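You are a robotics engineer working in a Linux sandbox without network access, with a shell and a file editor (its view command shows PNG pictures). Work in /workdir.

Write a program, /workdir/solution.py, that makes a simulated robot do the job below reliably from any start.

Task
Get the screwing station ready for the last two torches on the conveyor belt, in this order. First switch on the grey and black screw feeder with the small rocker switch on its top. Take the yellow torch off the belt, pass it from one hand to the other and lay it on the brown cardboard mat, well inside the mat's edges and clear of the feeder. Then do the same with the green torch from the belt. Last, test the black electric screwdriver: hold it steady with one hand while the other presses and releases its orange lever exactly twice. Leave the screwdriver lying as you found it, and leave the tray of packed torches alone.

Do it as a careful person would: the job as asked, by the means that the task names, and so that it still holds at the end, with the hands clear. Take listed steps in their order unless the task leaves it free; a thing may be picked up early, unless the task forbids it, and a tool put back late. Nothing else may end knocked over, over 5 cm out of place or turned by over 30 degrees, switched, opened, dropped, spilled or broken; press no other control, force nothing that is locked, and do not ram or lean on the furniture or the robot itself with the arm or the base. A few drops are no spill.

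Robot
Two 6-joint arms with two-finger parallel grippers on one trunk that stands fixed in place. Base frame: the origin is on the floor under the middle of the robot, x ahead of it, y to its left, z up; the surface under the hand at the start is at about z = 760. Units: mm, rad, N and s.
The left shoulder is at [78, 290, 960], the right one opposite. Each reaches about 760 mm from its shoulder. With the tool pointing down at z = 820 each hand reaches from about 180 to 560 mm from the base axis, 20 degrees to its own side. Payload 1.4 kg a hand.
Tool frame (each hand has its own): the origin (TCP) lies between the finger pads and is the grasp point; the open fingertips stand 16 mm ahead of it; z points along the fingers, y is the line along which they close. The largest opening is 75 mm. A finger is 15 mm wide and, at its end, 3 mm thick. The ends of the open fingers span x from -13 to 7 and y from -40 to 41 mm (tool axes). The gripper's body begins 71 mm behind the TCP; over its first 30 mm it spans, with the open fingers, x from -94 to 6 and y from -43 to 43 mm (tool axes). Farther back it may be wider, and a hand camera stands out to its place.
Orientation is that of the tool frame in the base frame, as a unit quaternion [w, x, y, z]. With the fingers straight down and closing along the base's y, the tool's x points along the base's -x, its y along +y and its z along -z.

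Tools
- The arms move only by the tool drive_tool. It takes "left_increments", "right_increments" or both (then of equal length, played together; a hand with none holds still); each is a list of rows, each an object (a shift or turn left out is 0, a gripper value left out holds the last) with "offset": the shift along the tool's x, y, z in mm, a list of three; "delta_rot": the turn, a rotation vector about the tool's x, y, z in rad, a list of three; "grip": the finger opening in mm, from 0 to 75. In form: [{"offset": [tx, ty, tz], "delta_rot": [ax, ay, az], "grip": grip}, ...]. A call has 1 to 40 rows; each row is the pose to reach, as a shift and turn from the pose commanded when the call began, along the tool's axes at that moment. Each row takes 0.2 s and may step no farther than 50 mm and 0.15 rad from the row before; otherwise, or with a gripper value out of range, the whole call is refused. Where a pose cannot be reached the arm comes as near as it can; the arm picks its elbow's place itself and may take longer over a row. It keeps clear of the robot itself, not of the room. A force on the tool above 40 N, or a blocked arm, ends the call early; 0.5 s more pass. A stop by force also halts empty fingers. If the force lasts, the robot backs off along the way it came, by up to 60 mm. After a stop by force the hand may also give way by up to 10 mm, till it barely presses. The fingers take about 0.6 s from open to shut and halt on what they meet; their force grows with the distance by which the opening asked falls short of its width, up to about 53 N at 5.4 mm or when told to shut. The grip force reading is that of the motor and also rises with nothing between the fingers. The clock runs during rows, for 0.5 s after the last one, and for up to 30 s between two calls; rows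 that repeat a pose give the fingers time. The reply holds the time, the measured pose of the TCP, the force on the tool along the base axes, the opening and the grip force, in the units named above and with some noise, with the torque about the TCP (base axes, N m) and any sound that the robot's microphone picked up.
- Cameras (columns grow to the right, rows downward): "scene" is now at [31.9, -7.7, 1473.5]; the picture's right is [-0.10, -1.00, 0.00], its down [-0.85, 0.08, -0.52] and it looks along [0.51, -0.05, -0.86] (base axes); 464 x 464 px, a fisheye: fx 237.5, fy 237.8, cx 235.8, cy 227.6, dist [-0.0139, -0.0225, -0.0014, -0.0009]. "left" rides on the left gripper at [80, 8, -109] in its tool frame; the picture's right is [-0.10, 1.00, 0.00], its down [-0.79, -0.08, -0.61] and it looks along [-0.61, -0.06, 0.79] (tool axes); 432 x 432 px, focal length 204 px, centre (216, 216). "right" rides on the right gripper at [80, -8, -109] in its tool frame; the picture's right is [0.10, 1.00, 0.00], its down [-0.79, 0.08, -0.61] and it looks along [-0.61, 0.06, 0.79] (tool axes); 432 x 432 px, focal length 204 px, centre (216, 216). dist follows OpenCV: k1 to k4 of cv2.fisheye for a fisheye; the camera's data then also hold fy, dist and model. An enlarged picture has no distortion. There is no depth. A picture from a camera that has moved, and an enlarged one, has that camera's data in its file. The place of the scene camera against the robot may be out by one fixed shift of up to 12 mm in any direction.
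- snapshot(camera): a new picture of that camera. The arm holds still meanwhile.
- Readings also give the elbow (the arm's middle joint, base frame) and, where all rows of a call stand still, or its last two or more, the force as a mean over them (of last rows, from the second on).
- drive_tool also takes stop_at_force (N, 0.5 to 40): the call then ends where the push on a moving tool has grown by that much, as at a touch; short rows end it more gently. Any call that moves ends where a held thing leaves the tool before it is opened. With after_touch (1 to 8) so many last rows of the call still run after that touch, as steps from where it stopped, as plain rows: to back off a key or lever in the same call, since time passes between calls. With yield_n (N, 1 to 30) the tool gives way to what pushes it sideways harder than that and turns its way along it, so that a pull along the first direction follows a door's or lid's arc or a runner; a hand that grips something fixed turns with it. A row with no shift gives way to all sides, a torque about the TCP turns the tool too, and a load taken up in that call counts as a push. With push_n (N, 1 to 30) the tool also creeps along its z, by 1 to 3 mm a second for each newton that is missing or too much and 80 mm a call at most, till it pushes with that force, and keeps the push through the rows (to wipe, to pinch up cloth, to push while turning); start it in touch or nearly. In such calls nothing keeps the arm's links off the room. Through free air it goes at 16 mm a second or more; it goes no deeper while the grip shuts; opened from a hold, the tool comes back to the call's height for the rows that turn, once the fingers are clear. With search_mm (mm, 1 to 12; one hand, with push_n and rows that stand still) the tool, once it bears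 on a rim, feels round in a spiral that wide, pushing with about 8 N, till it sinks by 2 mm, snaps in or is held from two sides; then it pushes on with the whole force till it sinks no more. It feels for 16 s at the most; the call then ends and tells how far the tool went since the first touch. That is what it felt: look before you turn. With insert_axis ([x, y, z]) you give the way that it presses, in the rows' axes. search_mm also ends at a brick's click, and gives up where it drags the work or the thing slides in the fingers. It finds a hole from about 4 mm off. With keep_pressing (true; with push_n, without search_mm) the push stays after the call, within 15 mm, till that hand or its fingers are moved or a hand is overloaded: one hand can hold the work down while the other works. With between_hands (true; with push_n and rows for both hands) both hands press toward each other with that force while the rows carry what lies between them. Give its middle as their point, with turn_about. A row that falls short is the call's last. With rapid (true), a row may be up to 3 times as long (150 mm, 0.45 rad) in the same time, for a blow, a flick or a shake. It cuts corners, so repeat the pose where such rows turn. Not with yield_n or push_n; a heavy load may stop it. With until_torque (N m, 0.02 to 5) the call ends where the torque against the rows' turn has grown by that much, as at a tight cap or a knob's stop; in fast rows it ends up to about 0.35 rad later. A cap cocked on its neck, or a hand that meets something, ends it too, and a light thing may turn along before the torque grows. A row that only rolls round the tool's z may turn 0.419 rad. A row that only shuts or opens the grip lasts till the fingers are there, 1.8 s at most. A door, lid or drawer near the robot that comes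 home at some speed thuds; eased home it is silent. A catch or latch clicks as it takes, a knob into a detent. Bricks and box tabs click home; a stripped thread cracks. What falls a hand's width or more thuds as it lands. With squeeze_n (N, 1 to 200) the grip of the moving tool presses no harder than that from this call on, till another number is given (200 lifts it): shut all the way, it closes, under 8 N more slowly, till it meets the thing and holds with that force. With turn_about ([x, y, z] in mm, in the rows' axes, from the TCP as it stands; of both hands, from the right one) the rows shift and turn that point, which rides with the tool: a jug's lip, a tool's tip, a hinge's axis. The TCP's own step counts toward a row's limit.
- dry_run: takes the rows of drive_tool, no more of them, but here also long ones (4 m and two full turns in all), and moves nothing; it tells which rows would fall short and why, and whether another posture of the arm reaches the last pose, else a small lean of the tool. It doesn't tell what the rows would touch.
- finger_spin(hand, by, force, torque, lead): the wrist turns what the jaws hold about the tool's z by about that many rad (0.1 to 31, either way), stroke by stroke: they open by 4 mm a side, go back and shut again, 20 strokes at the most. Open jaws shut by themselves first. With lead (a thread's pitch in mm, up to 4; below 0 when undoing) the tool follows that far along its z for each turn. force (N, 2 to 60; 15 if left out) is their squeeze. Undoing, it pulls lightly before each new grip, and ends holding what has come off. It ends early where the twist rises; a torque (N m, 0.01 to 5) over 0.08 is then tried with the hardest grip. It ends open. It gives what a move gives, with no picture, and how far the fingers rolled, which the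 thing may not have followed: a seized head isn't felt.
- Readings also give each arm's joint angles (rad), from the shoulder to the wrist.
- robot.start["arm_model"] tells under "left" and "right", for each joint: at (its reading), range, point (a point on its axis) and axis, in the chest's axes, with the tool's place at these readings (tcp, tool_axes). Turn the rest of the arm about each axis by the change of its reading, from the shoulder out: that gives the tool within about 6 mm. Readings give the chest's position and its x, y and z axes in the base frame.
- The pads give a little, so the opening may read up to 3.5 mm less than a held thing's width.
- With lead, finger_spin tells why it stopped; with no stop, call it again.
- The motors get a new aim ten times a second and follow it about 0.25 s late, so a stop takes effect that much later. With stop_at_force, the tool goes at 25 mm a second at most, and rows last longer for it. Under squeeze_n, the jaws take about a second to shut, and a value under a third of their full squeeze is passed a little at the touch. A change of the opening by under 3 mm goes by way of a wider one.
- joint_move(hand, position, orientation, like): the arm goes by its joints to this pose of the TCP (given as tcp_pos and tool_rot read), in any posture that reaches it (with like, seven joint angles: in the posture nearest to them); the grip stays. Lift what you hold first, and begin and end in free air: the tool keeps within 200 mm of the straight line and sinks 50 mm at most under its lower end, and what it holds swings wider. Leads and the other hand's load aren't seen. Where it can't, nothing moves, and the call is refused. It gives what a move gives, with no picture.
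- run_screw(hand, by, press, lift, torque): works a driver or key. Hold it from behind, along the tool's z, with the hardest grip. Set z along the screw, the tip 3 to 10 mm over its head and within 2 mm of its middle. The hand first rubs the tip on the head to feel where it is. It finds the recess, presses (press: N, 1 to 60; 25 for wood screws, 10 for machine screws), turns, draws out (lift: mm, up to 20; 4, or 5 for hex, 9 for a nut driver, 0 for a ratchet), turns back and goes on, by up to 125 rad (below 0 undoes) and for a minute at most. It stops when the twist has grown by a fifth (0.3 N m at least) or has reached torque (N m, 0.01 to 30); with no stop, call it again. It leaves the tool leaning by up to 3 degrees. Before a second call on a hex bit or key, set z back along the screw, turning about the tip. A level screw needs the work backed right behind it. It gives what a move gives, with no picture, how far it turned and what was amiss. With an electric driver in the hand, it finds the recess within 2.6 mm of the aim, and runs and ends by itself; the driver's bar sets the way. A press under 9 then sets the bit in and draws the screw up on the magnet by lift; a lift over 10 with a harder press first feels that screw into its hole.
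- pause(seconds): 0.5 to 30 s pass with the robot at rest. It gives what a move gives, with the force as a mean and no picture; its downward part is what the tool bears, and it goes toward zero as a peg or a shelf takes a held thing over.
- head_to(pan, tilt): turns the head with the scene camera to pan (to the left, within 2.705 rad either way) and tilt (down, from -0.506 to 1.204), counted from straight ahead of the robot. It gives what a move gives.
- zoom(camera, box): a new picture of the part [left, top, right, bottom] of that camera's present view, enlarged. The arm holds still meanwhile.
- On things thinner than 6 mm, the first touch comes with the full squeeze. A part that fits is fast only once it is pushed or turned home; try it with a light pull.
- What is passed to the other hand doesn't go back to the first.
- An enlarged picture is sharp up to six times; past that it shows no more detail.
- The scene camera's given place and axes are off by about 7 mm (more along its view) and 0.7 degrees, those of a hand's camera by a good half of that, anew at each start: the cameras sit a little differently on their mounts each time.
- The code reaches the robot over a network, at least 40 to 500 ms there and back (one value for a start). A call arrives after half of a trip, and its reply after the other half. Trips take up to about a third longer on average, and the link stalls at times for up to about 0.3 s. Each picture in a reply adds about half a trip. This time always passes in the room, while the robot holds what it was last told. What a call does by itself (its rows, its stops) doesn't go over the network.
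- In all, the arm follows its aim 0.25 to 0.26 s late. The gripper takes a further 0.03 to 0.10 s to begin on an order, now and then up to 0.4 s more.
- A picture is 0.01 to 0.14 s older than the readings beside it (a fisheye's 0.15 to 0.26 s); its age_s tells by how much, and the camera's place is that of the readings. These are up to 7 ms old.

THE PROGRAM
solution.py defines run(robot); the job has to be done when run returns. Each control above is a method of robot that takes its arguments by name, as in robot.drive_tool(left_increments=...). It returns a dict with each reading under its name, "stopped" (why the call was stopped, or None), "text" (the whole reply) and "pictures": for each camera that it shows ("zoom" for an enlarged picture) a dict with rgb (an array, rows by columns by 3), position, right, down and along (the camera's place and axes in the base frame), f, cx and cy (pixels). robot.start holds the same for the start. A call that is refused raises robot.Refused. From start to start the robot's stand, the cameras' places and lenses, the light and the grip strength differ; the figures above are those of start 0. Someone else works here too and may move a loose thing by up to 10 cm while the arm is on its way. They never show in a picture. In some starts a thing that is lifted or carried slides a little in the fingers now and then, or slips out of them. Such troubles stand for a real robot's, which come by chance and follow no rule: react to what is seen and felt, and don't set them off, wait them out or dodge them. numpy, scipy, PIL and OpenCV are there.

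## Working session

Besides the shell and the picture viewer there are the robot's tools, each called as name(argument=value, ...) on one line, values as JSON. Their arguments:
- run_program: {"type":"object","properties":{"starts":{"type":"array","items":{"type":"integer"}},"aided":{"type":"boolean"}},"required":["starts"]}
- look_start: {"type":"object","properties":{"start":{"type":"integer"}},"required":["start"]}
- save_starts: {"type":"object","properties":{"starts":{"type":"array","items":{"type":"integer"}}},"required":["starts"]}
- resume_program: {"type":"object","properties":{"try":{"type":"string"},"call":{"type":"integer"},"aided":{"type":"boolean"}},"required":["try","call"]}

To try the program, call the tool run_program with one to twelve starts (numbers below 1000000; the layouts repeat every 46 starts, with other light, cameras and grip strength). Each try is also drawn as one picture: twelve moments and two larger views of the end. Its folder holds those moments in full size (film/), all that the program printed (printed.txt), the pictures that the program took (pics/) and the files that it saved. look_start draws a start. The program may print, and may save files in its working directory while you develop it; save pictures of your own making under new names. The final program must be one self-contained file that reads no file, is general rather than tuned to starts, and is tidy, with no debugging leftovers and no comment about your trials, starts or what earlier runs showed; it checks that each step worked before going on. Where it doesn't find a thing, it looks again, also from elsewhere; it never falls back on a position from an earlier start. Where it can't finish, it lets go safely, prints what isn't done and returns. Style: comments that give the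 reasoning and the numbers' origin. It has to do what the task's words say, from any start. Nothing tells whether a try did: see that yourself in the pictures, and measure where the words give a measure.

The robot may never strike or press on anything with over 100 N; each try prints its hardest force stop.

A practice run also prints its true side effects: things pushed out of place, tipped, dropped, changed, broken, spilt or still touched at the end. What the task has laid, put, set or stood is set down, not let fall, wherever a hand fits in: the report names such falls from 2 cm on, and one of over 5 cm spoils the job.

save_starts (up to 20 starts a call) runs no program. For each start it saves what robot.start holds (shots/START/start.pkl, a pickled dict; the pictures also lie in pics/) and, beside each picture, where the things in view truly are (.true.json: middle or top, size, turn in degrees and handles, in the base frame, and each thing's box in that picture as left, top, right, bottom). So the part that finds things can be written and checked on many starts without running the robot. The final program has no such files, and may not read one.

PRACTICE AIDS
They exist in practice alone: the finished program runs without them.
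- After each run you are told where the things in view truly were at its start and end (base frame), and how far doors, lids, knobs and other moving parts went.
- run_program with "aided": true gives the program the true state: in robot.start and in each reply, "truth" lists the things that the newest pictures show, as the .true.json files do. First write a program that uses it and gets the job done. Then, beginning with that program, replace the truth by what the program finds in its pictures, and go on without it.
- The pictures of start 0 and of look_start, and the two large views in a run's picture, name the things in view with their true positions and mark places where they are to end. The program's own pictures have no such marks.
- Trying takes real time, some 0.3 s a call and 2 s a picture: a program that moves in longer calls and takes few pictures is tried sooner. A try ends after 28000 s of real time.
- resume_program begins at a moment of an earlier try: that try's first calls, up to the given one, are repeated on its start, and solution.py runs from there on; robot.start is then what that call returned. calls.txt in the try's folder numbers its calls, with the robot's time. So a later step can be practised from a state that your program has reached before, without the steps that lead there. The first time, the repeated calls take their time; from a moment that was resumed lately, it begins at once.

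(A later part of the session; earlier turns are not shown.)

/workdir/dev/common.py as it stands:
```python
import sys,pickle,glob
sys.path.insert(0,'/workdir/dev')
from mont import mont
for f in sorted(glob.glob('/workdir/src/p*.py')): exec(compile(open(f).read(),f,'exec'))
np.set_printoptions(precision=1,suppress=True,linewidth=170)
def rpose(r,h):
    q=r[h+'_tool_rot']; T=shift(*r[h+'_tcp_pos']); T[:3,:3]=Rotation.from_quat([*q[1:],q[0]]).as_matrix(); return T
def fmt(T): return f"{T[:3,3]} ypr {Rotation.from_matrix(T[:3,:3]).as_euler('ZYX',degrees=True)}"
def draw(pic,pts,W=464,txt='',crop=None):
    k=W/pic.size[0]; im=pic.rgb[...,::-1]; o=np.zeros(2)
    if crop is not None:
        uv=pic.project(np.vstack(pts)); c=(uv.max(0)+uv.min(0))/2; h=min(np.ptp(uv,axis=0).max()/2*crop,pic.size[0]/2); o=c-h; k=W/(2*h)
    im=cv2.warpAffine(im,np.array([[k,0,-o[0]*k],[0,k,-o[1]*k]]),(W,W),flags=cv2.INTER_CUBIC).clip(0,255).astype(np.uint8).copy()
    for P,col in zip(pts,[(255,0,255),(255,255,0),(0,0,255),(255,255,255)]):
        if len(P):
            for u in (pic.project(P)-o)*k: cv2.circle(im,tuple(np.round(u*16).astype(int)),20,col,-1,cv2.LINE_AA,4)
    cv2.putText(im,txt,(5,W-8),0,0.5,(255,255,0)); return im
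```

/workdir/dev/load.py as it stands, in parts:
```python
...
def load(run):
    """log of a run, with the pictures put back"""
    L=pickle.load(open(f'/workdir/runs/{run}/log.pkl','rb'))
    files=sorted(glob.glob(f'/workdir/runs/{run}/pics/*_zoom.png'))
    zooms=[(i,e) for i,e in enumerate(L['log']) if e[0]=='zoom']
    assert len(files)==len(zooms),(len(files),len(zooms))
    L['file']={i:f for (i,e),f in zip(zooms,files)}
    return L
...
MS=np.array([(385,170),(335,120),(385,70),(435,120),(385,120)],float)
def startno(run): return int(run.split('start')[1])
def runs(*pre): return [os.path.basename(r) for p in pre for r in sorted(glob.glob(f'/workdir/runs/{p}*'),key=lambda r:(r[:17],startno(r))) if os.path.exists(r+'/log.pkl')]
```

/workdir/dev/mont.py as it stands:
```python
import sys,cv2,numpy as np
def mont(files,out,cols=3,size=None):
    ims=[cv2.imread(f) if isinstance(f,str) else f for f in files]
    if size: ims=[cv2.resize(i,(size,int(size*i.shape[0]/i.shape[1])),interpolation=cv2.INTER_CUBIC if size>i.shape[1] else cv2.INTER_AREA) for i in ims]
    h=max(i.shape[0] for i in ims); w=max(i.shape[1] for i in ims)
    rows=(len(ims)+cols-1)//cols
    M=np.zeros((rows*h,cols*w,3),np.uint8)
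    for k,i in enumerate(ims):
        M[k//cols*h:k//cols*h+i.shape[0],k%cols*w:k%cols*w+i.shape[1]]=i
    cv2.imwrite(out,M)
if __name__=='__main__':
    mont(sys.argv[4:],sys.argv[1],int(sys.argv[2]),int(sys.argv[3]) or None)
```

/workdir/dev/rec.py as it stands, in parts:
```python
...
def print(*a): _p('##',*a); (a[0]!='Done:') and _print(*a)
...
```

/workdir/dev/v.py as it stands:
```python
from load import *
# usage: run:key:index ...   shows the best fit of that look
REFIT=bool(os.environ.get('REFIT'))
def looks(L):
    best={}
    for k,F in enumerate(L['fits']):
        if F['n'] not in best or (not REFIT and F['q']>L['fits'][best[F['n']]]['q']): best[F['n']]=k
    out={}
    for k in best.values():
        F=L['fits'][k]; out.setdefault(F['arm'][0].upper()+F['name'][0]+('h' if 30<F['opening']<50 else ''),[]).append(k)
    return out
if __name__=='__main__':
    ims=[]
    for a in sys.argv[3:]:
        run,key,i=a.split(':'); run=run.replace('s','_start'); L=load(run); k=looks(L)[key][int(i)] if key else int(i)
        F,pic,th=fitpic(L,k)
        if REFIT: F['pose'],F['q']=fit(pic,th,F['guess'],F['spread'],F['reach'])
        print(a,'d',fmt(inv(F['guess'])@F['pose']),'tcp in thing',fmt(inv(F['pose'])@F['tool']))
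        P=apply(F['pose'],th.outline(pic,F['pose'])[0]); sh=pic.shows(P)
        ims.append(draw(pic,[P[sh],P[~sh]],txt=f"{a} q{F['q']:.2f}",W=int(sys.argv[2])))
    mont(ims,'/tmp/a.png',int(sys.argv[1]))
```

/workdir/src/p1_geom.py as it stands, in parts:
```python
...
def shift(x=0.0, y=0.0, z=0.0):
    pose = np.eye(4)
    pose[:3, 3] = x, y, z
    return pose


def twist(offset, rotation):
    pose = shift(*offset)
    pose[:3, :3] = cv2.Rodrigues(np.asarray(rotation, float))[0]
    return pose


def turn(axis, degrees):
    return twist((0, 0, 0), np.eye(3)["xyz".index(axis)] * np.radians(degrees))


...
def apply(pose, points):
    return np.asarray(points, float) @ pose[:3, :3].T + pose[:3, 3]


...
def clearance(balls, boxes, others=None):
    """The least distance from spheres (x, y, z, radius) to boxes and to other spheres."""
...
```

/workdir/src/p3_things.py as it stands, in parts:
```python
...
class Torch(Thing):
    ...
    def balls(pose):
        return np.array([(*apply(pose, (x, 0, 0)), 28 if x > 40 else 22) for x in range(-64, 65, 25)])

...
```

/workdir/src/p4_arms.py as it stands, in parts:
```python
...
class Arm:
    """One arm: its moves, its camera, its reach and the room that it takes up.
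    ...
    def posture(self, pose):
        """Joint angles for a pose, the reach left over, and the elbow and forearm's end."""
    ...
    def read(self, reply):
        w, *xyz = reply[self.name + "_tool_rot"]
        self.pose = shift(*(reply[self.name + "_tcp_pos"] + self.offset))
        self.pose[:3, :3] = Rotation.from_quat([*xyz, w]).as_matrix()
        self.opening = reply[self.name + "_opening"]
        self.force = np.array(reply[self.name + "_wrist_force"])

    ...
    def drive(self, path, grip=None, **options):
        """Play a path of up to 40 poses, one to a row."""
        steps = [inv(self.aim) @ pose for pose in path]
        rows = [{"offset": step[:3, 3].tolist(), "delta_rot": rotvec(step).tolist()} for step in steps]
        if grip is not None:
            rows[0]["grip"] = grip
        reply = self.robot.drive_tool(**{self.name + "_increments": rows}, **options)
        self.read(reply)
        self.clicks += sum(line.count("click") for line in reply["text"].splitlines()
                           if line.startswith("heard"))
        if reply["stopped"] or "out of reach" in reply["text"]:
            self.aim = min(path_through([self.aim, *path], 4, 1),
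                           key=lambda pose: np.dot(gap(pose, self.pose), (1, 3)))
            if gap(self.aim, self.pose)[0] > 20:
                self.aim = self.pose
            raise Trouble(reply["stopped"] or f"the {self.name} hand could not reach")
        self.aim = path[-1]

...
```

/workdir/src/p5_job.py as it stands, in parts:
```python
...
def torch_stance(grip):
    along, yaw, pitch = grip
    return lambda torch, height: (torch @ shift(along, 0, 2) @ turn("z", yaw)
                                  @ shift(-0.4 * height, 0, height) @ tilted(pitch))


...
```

```bash
cd /workdir && grep -v "settle" runs/014_start13/dbg.txt | cut -c1-190 | head -58; cat runs/01[234]*/dbg.txt | grep calib | cut -c17- | tr '\n' ' '; cd runs/014_start13/pics; python3 /workdir/dev/mont.py /tmp/a.png 4 330 $(ls *_zoom.png | head -3) $(ls *_zoom.png | sed -n '8,12p')
```

```text
  2   2.9 calib left True [-3.1 -4.5  0.9]
  4   6.4 calib right True [ 5.9 -0.  -4.9]
  4   6.4 ## Done: look round
  9   9.6 survey 0.7 feeder [ 614.7 -161.3] -4 r0 screwd [ 411.7 -187.3] 106 r-45 yellow [707.9 106.5] 1 r-3 green  [714.4 232.9] 2 r-6
 11  14.5   fit 0 r feeder q 1.00  [ 573.8 -165.   898. ][ -5.2   2.7 -15.4] d [-40.6  -6.3 -10. ][ -1.7   2.7 -15.4]
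 11  14.5 offset right [40.9  3.8  0. ]
 15  19.6   fit 1 r feeder q 1.00  [ 576.9 -163.6  896.5][ -5.5   3.2 -15.8] d [ 3.   2.  -0.9][-0.1  0.6 -0.4]
 18  23.0   fit 2 r feeder q 1.00  [ 579.5 -164.1  896.9][ -5.7   3.3 -15.7] d [ 2.6 -0.4  0.4][-0.2  0.1  0.2]
 43  59.0 press False contact z 912.3 919.7/2 917.1/2 915.9/2 914.6/2 912.8/2 911.8/1 910.9/2 909.5/2 908.5/3 908.4/3 908.2/3 907.9/4 907.5/3 907.4/4 907.2/4 907.1/4 906.9/4 906.8/4 906.5/5 
 44  59.0   fit 3 r feeder q 1.00  [ 577.9 -163.1  896. ][ -6.4   2.9 -15.8] d [-1.7  0.9 -0.9][ -0.7   2.9 -15.8]
 44  59.0 ## Trouble (switch on the feeder): the rocker has not tipped
 49  66.2 survey 0.6 feeder [ 612.7 -163.3] -4 r0 screwd [ 411.8 -187.4] 106 r-45 yellow [702.1 105.2] -1 r-6 green  [708.8 231.3] 1 r-7
 51  70.6   fit 4 r feeder q 1.00  [ 571.4 -169.1  896.6][ -5.1   2.6 -15.5] d [ -0.3  -2.  -11.4][ -1.    2.6 -15.5]
 51  70.6 offset right [41.3  5.8  0. ]
 53  73.3   fit 5 r feeder q 1.00  [ 574.4 -167.3  897.6][ -6.    2.8 -16.1] d [2.8 1.6 1.6][-0.8  0.4 -0.6]
 55  76.5 TEXT ['heard: click']
 58  78.8   fit 6 r feeder q 1.00  [ 576.2 -164.6  898.3][ -6.1   3.  -15.8] d [1.5 2.6 1.6][-0.1  0.2  0.4]
 63  83.9   fit 7 r feeder q 1.00  [ 575.1 -162.7  898.6][ -6.    2.9 -16.2] d [-1.3  1.6  0.6][ 0.1 -0.1 -0.4]
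 67  89.9 TEXT ['heard: click']
 70  94.0 press True contact z 914.8 920.2/2 918.9/2 918.4/3 916.8/2 916.6/4 917.8/-1 929.7/-2
 71  94.0   fit 8 r feeder q 1.00  [ 572.4 -164.9  899.5][-6.   3.3  7.7] d [-2.5 -2.4  0.9][0.  3.3 7.7]
 72  96.4 ## Done: switch on the feeder
 75  99.4 survey 0.6 feeder [ 611.2 -163.9] -4 r0 screwd [ 411.8 -187.4] 106 r-45 yellow [702.6 105.2] -0 r-6 green  [710.1 232.1] 2 r-5
 75  99.4 plan_pass 2.2 left (-62, 0, 44) [425.7 168.5 873.8][-84.2  14.4   3.9] mid [472.4 126.6]
 77 106.5   fit 9 l yellow q 0.59 like 0.83 [690.1  89.9 800.8][-2.6  1.1 -2.6] d [-11.5 -17.   15.4][-1.7  4.4  3.1]
 77 106.5 offset left [12.5 15.3  0. ]
 79 109.1   fit 10 l yellow q 0.67 like 1.00 [677.1  89.2 797.6][-1.2 -2.6 -2.6] d [-12.9  -1.1  -3.5][ 1.3 -3.8 -0. ]
 82 112.8   fit 11 l yellow q 0.44 like 1.00 [669.4  91.8 777.1][ 0.8  9.2 -4.6] d [ -8.7   3.3 -20.1][ 2.5 11.7 -1.8]
 82 112.8 ## Trouble (pass and lay the yellow torch): the yellow torch is not where it was seen
 87 120.8 survey 0.8 feeder [ 611.2 -163.9] -4 r0 screwd [ 411.8 -187.3] 106 r-45 yellow [703.2 105.4] -1 r-5 green  [714.4 232.6] 2 r-6
 87 120.8 plan_pass 2.2 left (-62, 0, 44) [444.1  75.1 862. ][-112.3   12.3   12.2] mid [472.4 126.6]
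 89 128.1   fit 12 l yellow q 0.63 like 1.00 [686.1  89.4 800.4][-1.1 -0.4 -1.4] d [-3.6 -2.2 16. ][-0.3  3.1  3.7]
 89 128.1 offset left [17. 16.  0.]
 91 130.7   fit 13 l yellow q 0.60 like 1.00 [685.7  88.8 798. ][-0.7 -1.4 -1.8] d [-0.4 -0.5 -2.4][ 0.4 -1.  -0.3]
 94 134.6   fit 14 l yellow q 0.68 like 1.00 [670.4  94.8 794.3][-1.2 -8.  -0.9] d [-15.4   5.9  -3.1][-0.7 -6.7  0.9]
 97 137.8   fit 15 l yellow q 0.56 like 1.00 [661.1  93.7 794.7][ 0.3 -3.7 -2.8] d [-9.2 -1.3  1.7][ 1.6  4.3 -1.7]
102 143.1   fit 16 l yellow q 0.86 like 1.00 [652.1  93.3 782.3][ 1.2  5.1 -2. ] d [ -9.8   0.2 -11.7][1.3 8.8 0.9]
106 147.7   fit 17 l yellow q 0.89 like 1.00 [652.   96.9 773.9][ 3.1 10.4 -2.4] d [ 0.8  3.9 -8.3][ 2.1  5.2 -0.6]
108 151.0 grip left (0,) 40.6 [590.5  94.6 788. ] F [ 2.1 -0.1  1.7]
110 153.4   fit 18 l yellow q 0.84 like 1.00 [641.7  99.3 808. ][ 0.6 13.1  1.1] d [-2.4 -0.   0.2][-0.6  0.3  1.8]
110 153.4   fit 19 l yellow q 0.68 like 1.00 [643.8  97.7 823.2][-0.6  1.2 -0.1] d [-2.5 -1.8  4.8][-2.  -1.6  0.5]
110 153.4   fit 20 l yellow q 0.62 like 1.00 [637.5  99.3 796.3][ 0.6 24.8  0.2] d [-2.2  0.1 -1.5][-0.5  2.   0.9]
110 153.4   fit 21 l yellow q 0.96 like 1.00 [644.3  97.4 828.6][-0.8 -3.7  0.5] d [-2.  -2.2 -2.6][-2.3  5.4  0.6]
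110 153.4 hold left at -62 z -0 pitch 33 open 40.6
112 162.3   fit 22 l yellow q 0.93 like 1.00 [426.8  61.6 863.1][-111.9   12.8   11.7] d [ 0.7 -0.6  0.2][-0.1  0.1 -0.3]
112 162.3 hold left at -63 z -1 pitch 33 open 40.6
115 168.0   fit 23 r yellow q 0.90 like 0.93 [438.2  58.  834.3][-114.6    8.2    7.5] d [  3.8  31.7 -33.6][-1.5 -5.  -3.7]
117 171.5   fit 24 r yellow q 0.90 like 1.00 [437.6  63.2 838.1][-114.3    8.1    6.9] d [-4.9 -2.2  3.4][ 0.3 -0.  -0.6]
121 176.4   fit 25 r yellow q 0.93 like 1.00 [438.8  70.1 837.2][-115.8    7.3    5.3] d [-6.7 -2.  -1.6][-1.4 -1.  -1.4]
126 181.7   fit 26 r yellow q 0.65 like 1.00 [441.1  81.4 835.8][-113.2   10.4    6.9] d [-10.8  -3.1  -2.5][2.3 3.4 1.2]
131 187.2   fit 27 r yellow q 0.52 like 1.00 [444.6  90.9 834.7][-113.1   12.3    6.5] d [-9.8 -0.8 -2.9][-0.1  1.8 -0.5]
131 187.2 ## Trouble (pass and lay the yellow torch): the yellow torch is not where it was seen
134 195.7 plan_spot 0.8 [472.4 126.6 783. ][45. -3.  0.] room 91
137 207.4   fit 28 l yellow q 0.87 like 1.00 [453.8 110.3 834.1][45.5 -2.5  0.1] d [0.8 1.1 0. ][ 0.3 -0.4  0.3]
137 207.4 hold left at -63 z -0 pitch 33 open 40.6
148 225.2 lower 801.9/0 798.0/0 793.5/1 789.0/0 786.9/0 786.4/2 784.4/3 782.2/2 781.2/6 780.9/8 torch [476.9 127.  785.4][45.1 -3.8 -1. ]
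151 229.4 grip left (62,) 62.4 [415.6  65.2 782.3] F [ 0.4 -0.3  0.9]
155 235.4 survey 0.8 feeder [ 611. -164.] -4 r0 screwd [ 411.6 -187.4] 106 r-45 green  [714.5 232.8] 2 r-6 yellow [512.8 144.8] -140 r5
left True [-4.3  5.3  5.1] right True [ 2.  -0.2  2. ] left True [ 4.7 -3.1 -6.3] right True [-1.4 -0.3  2.6] left True [-2.4  3.  -3.5] right True [ 2.4 -1.4 -2.1] left True [ 0.7 -2.8  6.2] right True [ 3.4 -3.4  1.3] left True [ 0.2 -1.2 -2.2] right True [ 3.1 -3.7 -2.7] left True [ 0.9  2.9 -0.4] right True [-0.4 -1.  -3.3] left True [ 2.6 -2.1 -2.2] right True [1.  2.3 7.9] left True [-2.1 -1.5  5.1] right True [3.5 1.3 0.7] left True [0.4 1.9 3.2] right True [ 4.8 -0.4 -2.6] left True [-1.6 -0.3 -0.7] right True [-3.8  6.2  2.7] left True [-1.6  0.1  4.9] right True [-2.3  3.5  0.2] left True [ 0.2 -1.4 -2.4] right True [ 3.1 -3.7 -2.9] left True [-3.1 -4.5  0.9] right True [ 5.9 -0.  -4.9] left True [-1.7  1.5  4.5] right True [-1.8 -0.1  0.7] left True [-4.3 -1.2  1.8] right True [ 2.  -0.7 -3.3] left True [-1.4  0.2  2.6] right True [ 4.3 -1.9 -0.4] left True [-2.5 -1.2  4.2] right True [ 0.9 -1.4  0.3] left True [-2.6 -2.2  5. ] right True [-5.   0.9  1.3] left True [ 5.2  0.2 -5.6] right True [-0.8 -1.3  0.2] left True [-3.3 -3.4 -0.1] right True [-2.7 -2.4 -0.9] left True [ 0.6 -2.2 -3.4] right True [ 2.7 -0.   3.6] 
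```

View /tmp/a.png

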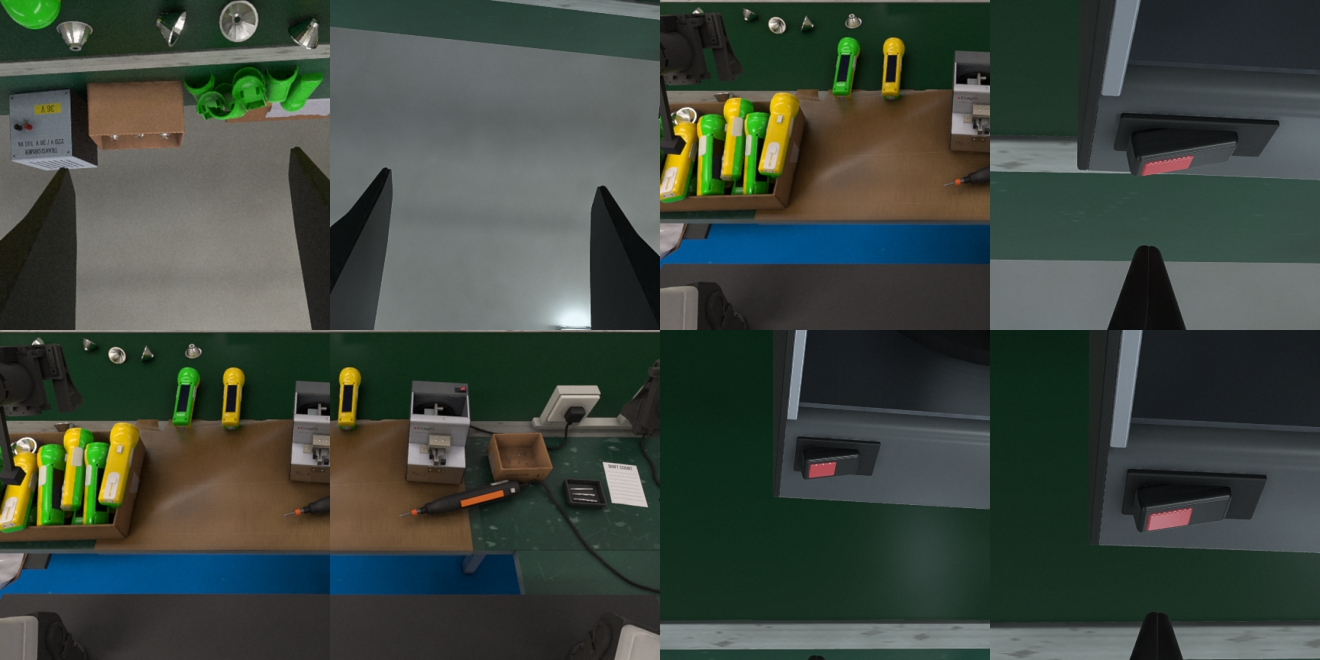

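```bash
cd /workdir && cat > dev/tr.py <<'E'
from load import *
run,h,a,b=sys.argv[1].replace('s','_start'),sys.argv[2],int(sys.argv[3]),int(sys.argv[4])
L=pickle.load(open(f'/workdir/runs/{run}/log.pkl','rb')); aim=rpose(L['start'],h)
for i,(n,k,r) in enumerate(L['log'],1):
    rows=k.get(h+'_increments')
    if rows: aim=aim@twist(rows[-1]['offset'],rows[-1]['delta_rot'])
    if a<=i<=b and n=='drive_tool': print(i,'aim',aim[:3,3],'at',np.array(r[h+'_tcp_pos']),'F',np.array(r[h+'_wrist_force']),'CLICK'*('click' in r['text']))
E
python3 dev/tr.py 014s13 right 10 44 | awk 'NR<12 || NR%2==0'; python3 dev/tr.py 014s13 right 50 70; python3 dev/tr.py 014s13 left 116 130 | awk 'NR%2==0'; python3 dev/v.py 4 330 014s13::2 014s13::3 014s13::25 014s13::27 >/dev/null
```

```text
10 aim [ 583.9 -161.4  983.4] at [ 582.6 -161.5  985.7] F [-5.9 -2.6 -2. ] 
12 aim [ 561.8 -166.1  936.2] at [ 561.9 -167.4  930.2] F [5.8 0.6 0.8] 
13 aim [ 560.4 -164.9  944.4] at [ 559.1 -166.   934.2] F [ 0.6 -0.1 -2.5] 
14 aim [ 561.7 -165.1  948.7] at [ 562.1 -165.4  941.2] F [-0.8  0.  -1.3] 
16 aim [ 570.7 -164.9  928.4] at [ 570.9 -163.7  935.8] F [-2.3 -0.3  1.8] 
17 aim [ 570.9 -166.4  913.5] at [ 571.5 -164.9  921.3] F [0.8 0.5 2. ] 
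19 aim [ 571.9 -166.9  911.5] at [ 571.5 -165.1  919.7] F [0.6 0.6 1.5] 
20 aim [ 572.9 -167.2  909.5] at [ 572.7 -165.4  917.1] F [-0.8  0.4  2. ] 
21 aim [ 573.3 -167.4  907.5] at [ 573.6 -165.3  915.9] F [1.2 0.5 2.5] 
22 aim [ 573.4 -167.6  905.5] at [ 574.7 -165.1  914.6] F [0.1 0.8 2.3] 
23 aim [ 572.8 -167.9  903.5] at [ 576.2 -165.7  912.8] F [1.  1.1 1.9] 
24 aim [ 571.8 -168.   901.5] at [ 576.8 -165.8  911.8] F [1.2 1.2 1.2] 
26 aim [ 569.8 -168.3  897.5] at [ 578.5 -165.2  909.5] F [4.6 1.8 2.5] 
28 aim [ 567.8 -168.9  893.5] at [ 579.4 -165.2  908.4] F [4.8 1.2 3.4] 
30 aim [ 565.8 -169.7  889.5] at [ 581.3 -164.7  907.9] F [3.9 1.  3.6] 
32 aim [ 563.8 -170.7  885.5] at [ 581.5 -164.8  907.4] F [3.9 1.3 3.9] 
34 aim [ 561.8 -171.7  881.5] at [ 582.4 -164.6  907.1] F [3.7 1.4 4.1] 
36 aim [ 559.8 -172.9  877.5] at [ 582.9 -164.6  906.8] F [3.9 2.  4. ] 
38 aim [ 557.8 -174.1  873.5] at [ 584.1 -164.5  906.2] F [5.2 2.6 4.6] 
40 aim [ 555.8 -175.1  869.5] at [ 584.2 -164.7  905.7] F [4.6 1.7 5.2] 
42 aim [ 563.2 -166.5  923.9] at [ 563.8 -168.8  927.8] F [-4.  -1.9 -1.2] 
50 aim [ 543.8 -167.   984.2] at [ 544.9 -167.2  990. ] F [-2.5 -2.   0. ] 
52 aim [ 559.7 -170.1  932. ] at [ 559.4 -168.1  940.3] F [-0.5  0.5  2.7] 
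54 aim [ 571.5 -171.1  914.4] at [ 567.7 -170.8  918.6] F [-5.8 -1.4  0.1] 
55 aim [ 575.1 -169.4  918.6] at [ 575.1 -168.3  922.3] F [-5.  -0.6 -0.6] CLICK
56 aim [ 571.3 -170.2  919. ] at [ 573.4 -168.8  919.1] F [3.1 1.4 1.3] 
57 aim [ 569.2 -170.5  922.6] at [ 572.  -169.3  919.3] F [6.1 3.4 0.4] 
59 aim [ 570.2 -167.5  926.8] at [ 570.1 -168.1  921.7] F [-1.4 -1.3 -1.9] 
60 aim [ 573.2 -165.8  928.6] at [ 573.6 -167.   929.5] F [-3.8 -1.6 -0.6] 
61 aim [ 572.7 -165.1  922.6] at [ 573.8 -166.5  928.1] F [ 1.6 -0.5  0.9] 
62 aim [ 572.  -164.9  918. ] at [ 573.1 -166.2  923.5] F [2.9 0.9 1.7] 
64 aim [ 571.4 -164.1  916. ] at [ 572.2 -166.   920.2] F [ 1.5 -0.2  1.5] 
65 aim [ 571.3 -163.4  914. ] at [ 572.2 -165.   918.9] F [ 1.5 -0.1  2.1] 
66 aim [ 571.2 -163.1  912. ] at [ 572.6 -164.9  918.4] F [2.8 0.3 2.7] 
67 aim [ 570.9 -162.9  910. ] at [ 572.8 -165.   916.8] F [ 1.8 -0.7  2.3] CLICK
68 aim [ 570.4 -162.7  908. ] at [ 572.7 -164.9  916.6] F [3.7 1.6 4.5] 
69 aim [ 570.8 -164.   920.9] at [ 571.4 -165.2  917.8] F [-1.6 -0.8 -0.9] 
70 aim [ 572.5 -165.   932.6] at [ 572.8 -165.6  929.7] F [-2.  -1.7 -1.8] 
118 aim [450.6 112.5 872.9] at [449.9 116.8 873.6] F [-0.8  0.6 -0.2] 
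120 aim [450.6 112.5 872.9] at [450.2 118.1 873.5] F [0.1 1.4 0.2] 
123 aim [450.6 112.5 872.9] at [453.4 127.1 871.3] F [1.1 4.3 0.3] 
125 aim [450.6 112.5 872.9] at [454.8 130.3 871.1] F [ 0.7  3.6 -0.2] 
128 aim [450.6 112.5 872.9] at [458.2 137.2 871. ] F [ 2.6  7.  -0.7] 
130 aim [450.6 112.5 872.9] at [458.4 137.7 870.7] F [ 1.8  8.3 -0.2] 
```

View /tmp/a.png

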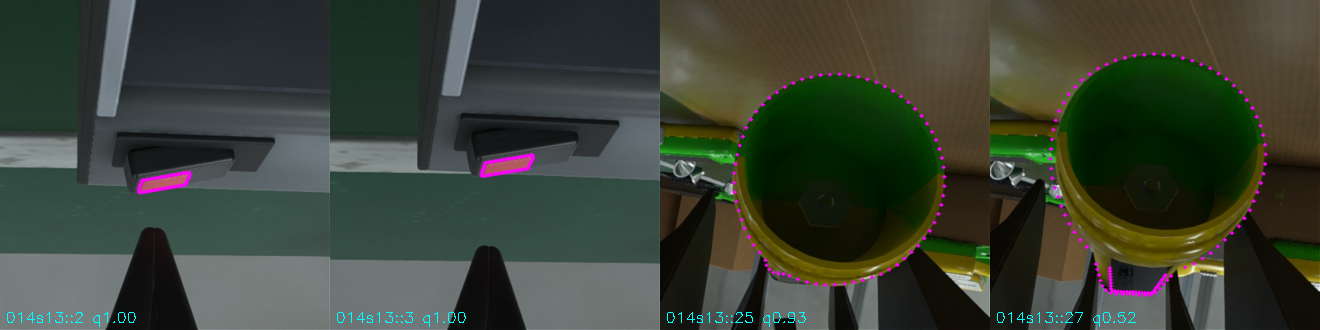

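```bash
cd /workdir && for r in runs/012_* runs/013_*; do grep " press " $r/dbg.txt | sed -E 's/.*deepest (\[[^]]*\]).*/\1/' | tr '\n' ' '; echo; done; for r in runs/014_start1[4-9]; do grep " press " $r/dbg.txt | cut -c22-| tail -2; done; python3 dev/tr.py 014s11 right 64 78; cat > dev/m5.py <<'E'
from load import *
class R: Refused=KeyError
for run,rng in (('014_start11',(70,74,75,76,78,80,90,94)),('014_start21',(94,95,96,98,110))):
    L=load(run); R.start=L['start']; a=Arm(R,'right')
    for i in rng:
        r=L['log'][i-1][2]; P=rpose(r,'right'); q,sp,el,fe=a.posture(P); print(i,P[:3,3],'wrist',apply(P,a.wrist),'forearm end',fe,'elbow',el,np.degrees(q))
print(a.shoulder,a.links,np.degrees(a.limits))
E
python3 dev/m5.py
```

```text
[ 0.  -0.2  1.2] [-3.5 -0.2 -3.9] [-2.3  0.7 -1.2] 
[-0.4  0.1  1. ] [ 0.5  0.5 -0.4] [ 1.5  0.2 -0.9] 
[1.1 0.3 0.7] [ 1.3  0.8 -2. ] [ 1.   0.4 -2.4] 
[ 0.8 -0.   1.8] [ 1.   0.5 -1. ] [-1.8 -0.9 -2.3] 
[ 1.9 -0.3  1.8] 
[ 0.4 -0.7  1.7] [ 0.7 -0.  -0.1] [-2.5  1.3 -1.1] 
[ 0.8 -0.4  1.6] [ 0.8  0.2 -0.6] [ 1.  0. -1.] 
[-0.1 -0.1  0.9] [ 0.9  0.6 -2.5] [ 2.3  0.6 -1.1] 
[ 0.1 -0.5  1.3] [-3.8  0.3 -1.2] [-1.9  0.7 -0.2] 
[1.5 0.5 1.3] [ 0.5  0.7 -1.6] [ 1.   0.4 -1.5] 
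[ 0.8 -0.   1.4] [ 1.6  0.8 -1.5] [ 1.9  0.4 -2. ] 
contact z 819.4 826.0/1 824.7/0 822.9/0 821.3/0 820.1/2 818.8/2 817.9/2 817.0/5 830.7/-1 831.2/-1
contact z 819.9 826.2/1 824.8/1 823.1/-0 822.5/-0 820.6/1 819.1/3 818.1/3 817.0/4 830.8/-1 834.0/-2
contact z 816.7 823.5/1 821.8/1 821.0/1 819.4/2 818.4/1 817.0/3 815.8/5 829.0/-1 830.1/-1
contact z 816.3 822.2/-0 820.6/1 819.2/1 818.1/1 817.1/3 815.8/3 815.3/6 830.6/-1 829.1/-1
contact z 817.5 823.6/1 822.3/0 821.6/0 819.3/1 819.1/1 818.1/2 817.3/3 816.3/4 829.7/-0 830.8/-1
contact z 817.6 823.8/1 823.1/-0 821.8/1 820.2/2 819.0/2 818.2/3 816.4/4 814.2/2 827.7/-2 832.2/-0 829.2/-2
contact z 815.6 821.1/3 819.7/2 817.6/2 816.4/3 815.2/3 814.5/6 823.9/-3 828.9/-2
contact z 815.4 821.9/2 819.1/2 817.7/1 817.0/2 815.6/4 814.8/5 824.8/-1 829.8/-2
contact z 807.0 811.2/1 809.8/2 807.1/2 806.7/2 806.2/2 805.3/5 804.3/5 815.4/-2 819.5/-2
contact z 807.6 814.2/1 813.6/1 811.3/1 810.2/1 808.4/2 807.6/3 806.5/4 805.8/6 816.8/-1 819.7/-1
contact z 821.7 827.0/2 824.3/1 822.9/1 822.8/1 822.9/1 821.7/1 820.0/3 818.9/4 818.4/8 832.7/-0 834.5/-1
contact z 821.9 828.9/1 826.5/2 825.8/2 822.0/1 820.4/1 820.0/1 819.1/2 818.1/3 817.6/4 833.9/-2 838.8/-1 832.8/-1 832.6/-1
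64 aim [328.4  81.9 810.5] at [326.1  80.7 812.1] F [ 0.  -0.8  1. ] 
65 aim [328.4  81.9 806.5] at [326.2  81.2 807.4] F [0.9 2.6 0.4] 
66 aim [328.4  81.9 802.5] at [326.   81.1 802.6] F [-0.7  0.2  0.6] 
67 aim [328.4  81.9 798.5] at [326.5  81.1 799.4] F [ 0.  -0.2  0.9] 
68 aim [328.4  81.9 794.5] at [326.4  81.2 794.4] F [-1.3 -4.1  3. ] 
69 aim [328.4  81.9 790.5] at [326.2  82.3 791.3] F [ 0.1 -0.2  0.6] 
70 aim [328.4  81.9 786.5] at [326.5  82.3 790.4] F [-0.6 -0.8  3.2] 
71 aim [328.4  81.9 782.5] at [326.3  82.5 790.2] F [ 0.3 -1.3  3.9] 
72 aim [328.4  81.9 778.5] at [327.1  82.9 789.6] F [-1.  -1.5  7.3] 
73 aim [328.4  81.9 783.5] at [326.8  83.3 789.9] F [-0.1 -1.5  3.6] 
74 aim [328.4  81.9 783.5] at [326.6  82.4 787.1] F [-0.9 -2.6  1.1] 
75 aim [328.4  81.9 783.5] at [326.6  82.4 787. ] F [-0.6 -2.4  2.1] 
76 aim [302.6  82.4 863.5] at [320.1  78.6 792.4] F [-0.1  0.8 -3.4] 
78 aim [276.8  83.  943.5] at [320.1  78.8 792.6] F [ 1.2  1.8 -2.6] 
70 [326.5  82.3 790.4] wrist [255.3  84.6 947.1] forearm end [ 244.1   62.4 1016.7] elbow [ 148.9 -124.7 1156.4] [ 63.  -48.1  81.7  36.7  34.7  56.5]
74 [326.6  82.4 787.1] wrist [255.4  84.9 943.8] forearm end [ 244.1   62.7 1013.4] elbow [ 149.6 -123.3 1155. ] [ 63.1 -47.6  81.8  36.1  34.7  56. ]
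75 [326.6  82.4 787. ] wrist [255.4  84.9 943.7] forearm end [ 244.1   62.7 1013.3] elbow [ 149.6 -123.3 1155. ] [ 63.1 -47.6  81.8  36.1  34.7  56. ]
76 [320.1  78.6 792.4] wrist [249.5  84.2 949.2] forearm end [ 239.3   63.5 1019.5] elbow [ 146.  -125.4 1158.1] [ 63.7 -48.6  82.   38.5  35.2  56.9]
78 [320.1  78.8 792.6] wrist [249.5  84.4 949.4] forearm end [ 239.3   63.7 1019.7] elbow [ 146.  -125.3 1158.1] [ 63.7 -48.6  81.9  38.5  35.2  56.9]
80 [320.1  79.  792.8] wrist [249.5  84.6 949.6] forearm end [ 239.3   63.9 1019.9] elbow [ 146.  -125.3 1158.1] [ 63.7 -48.6  81.8  38.6  35.2  57. ]
90 [320.2  79.5 793.5] wrist [249.3  84.7 950.2] forearm end [ 239.1   63.9 1020.4] elbow [ 145.8 -125.5 1158.3] [ 63.8 -48.7  81.9  38.5  35.3  56.9]
94 [320.2  79.7 793.8] wrist [249.3  84.9 950.5] forearm end [ 239.1   64.1 1020.7] elbow [ 145.7 -125.5 1158.3] [ 63.8 -48.7  81.8  38.6  35.3  56.9]
94 [329.5  82.5 791.5] wrist [260.6  82.7 949.1] forearm end [ 248.7   59.9 1018.5] elbow [ 150.9 -126.8 1157.2] [ 62.4 -48.3  81.6  36.3  33.3  55.5]
95 [329.5  82.5 791.4] wrist [260.6  82.7 949. ] forearm end [ 248.7   59.9 1018.4] elbow [ 151.  -126.8 1157.2] [ 62.4 -48.3  81.7  36.3  33.3  55.5]
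96 [319.8  78.2 807.2] wrist [252.6  81.5 965.5] forearm end [ 242.1   60.6 1035.7] elbow [ 144.4 -133.1 1164.6] [ 63.2 -50.8  81.5  40.9  33.6  56.8]
98 [319.8  78.3 807. ] wrist [252.6  81.2 965.3] forearm end [ 242.    60.1 1035.4] elbow [ 144.4 -133.3 1164.7] [ 63.2 -50.8  81.6  40.6  33.6  56.6]
110 [319.9  79.2 807.8] wrist [252.4  81.8 966. ] forearm end [ 241.7   60.5 1036.1] elbow [ 144.2 -133.3 1164.8] [ 63.3 -50.8  81.5  40.6  33.6  56.6]
[  60.2 -300.1  960.1] [ 20.  264.  252.3  74. ] [[-148.  -178.   -11.7  -74.2  -88.  -118. ]
 [ 173.    28.   161.3  101.8   88.   118. ]]
```

```bash
cd /workdir && cat > dev/m6.py <<'E'
from load import *
class R: Refused=KeyError
L=load('014_start13'); R.start=L['start']; l,r=Arm(R,'left'),Arm(R,'right'); m=shift(400,100,880)@turn('z',-90)
for g in ((-62,0,44),(-62,0,40),(-55,0,44),(-62,0,33),(-50,0,44),(-62,0,55)):
    print(g,[round(clearance(r.balls(torch_stance(t)(m,0),75),[],l.balls(torch_stance(g)(m,0),41))) for t in ((18,180,41),(18,180,45),(22,180,45),(22,180,49),(26,180,49),(30,180,41))])
for run in runs('013','014'):
    L=pickle.load(open(f'/workdir/runs/{run}/log.pkl','rb')); M=MS[startno(run)%5]
    F=[f for f in L['fits'] if f['name'][0]=='f'][-2]; e=F['pose'][:3,3]-F['offset']-(*(M+(136,-282)),908)
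    G=[f for f in L['fits'] if f['name'][0]=='y' and f['arm']=='right' and f['opening']>60]
    n0,n1=G[0]['n'],G[-1]['n']; mv=np.array(L['log'][n1-2][2]['left_tcp_pos'])-L['log'][n0-2][2]['left_tcp_pos']
    print(run,'mark err',e,'pitch %.0f'%np.degrees(np.arcsin(F['tool'][0,2])),'giver moved',mv)
E
python3 dev/m6.py
```

```text
(-62, 0, 44) [34, 41, 45, 53, 57, 46]
(-62, 0, 40) [26, 34, 38, 45, 49, 38]
(-55, 0, 44) [27, 34, 38, 46, 50, 39]
(-62, 0, 33) [13, 21, 25, 32, 36, 25]
(-50, 0, 44) [22, 29, 33, 41, 45, 34]
(-62, 0, 55) [55, 57, 61, 60, 64, 67]
013_start5 mark err [ 2.1  3.3 -1.2] pitch 20 giver moved [0.  0.1 0. ]
013_start6 mark err [ 2.7  4.  -1.1] pitch 15 giver moved [ 0.2 -0.1  0.1]
013_start7 mark err [ 2.6  3.2 -0.2] pitch 21 giver moved [ 0.2 -0.1  0.1]
013_start8 mark err [ 3.8 -0.3 -6.4] pitch 30 giver moved [0.3 0.1 0.6]
013_start9 mark err [ 1.7 -0.3 -4.9] pitch 20 giver moved [0.2 0.  0.1]
013_start10 mark err [ 3.3  1.5 -2.3] pitch 25 giver moved [ 0.3 -0.2  0.3]
013_start11 mark err [ 3.2  0.5 -5. ] pitch 15 giver moved [0.3 0.1 0.3]
013_start12 mark err [4.2 7.8 0.2] pitch 20 giver moved [0.2 0.  0.1]
014_start11 mark err [ 3.1  0.7 -5.2] pitch 15 giver moved [-0.2 -0.4  0.1]
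014_start13 mark err [ 4.1 -0.7 -9.4] pitch 30 giver moved [ 8.5 21.1 -3.2]
014_start14 mark err [ 2.8  2.7 -1. ] pitch 21 giver moved [ 0.3 -0.2  0.2]
014_start15 mark err [3.8 5.  0.3] pitch 25 giver moved [0.2 0.1 0.4]
014_start16 mark err [ 1.8  2.  -2.7] pitch 16 giver moved [-0.1 -0.1 -0.1]
014_start17 mark err [ 3.4  5.3 -0.4] pitch 20 giver moved [-0.3 -0.3 -0.3]
014_start18 mark err [ 4.1  2.4 -5.5] pitch 30 giver moved [ 0.1 -0.2  0. ]
014_start19 mark err [1.9 5.7 0.8] pitch 20 giver moved [ 0.  -0.2 -0.1]
014_start20 mark err [3.7 8.7 4.2] pitch 30 giver moved [-0.2 -0.2  0. ]
014_start21 mark err [ 2.6  3.9 -2.5] pitch 15 giver moved [-0.7  0.3 -0.3]
```

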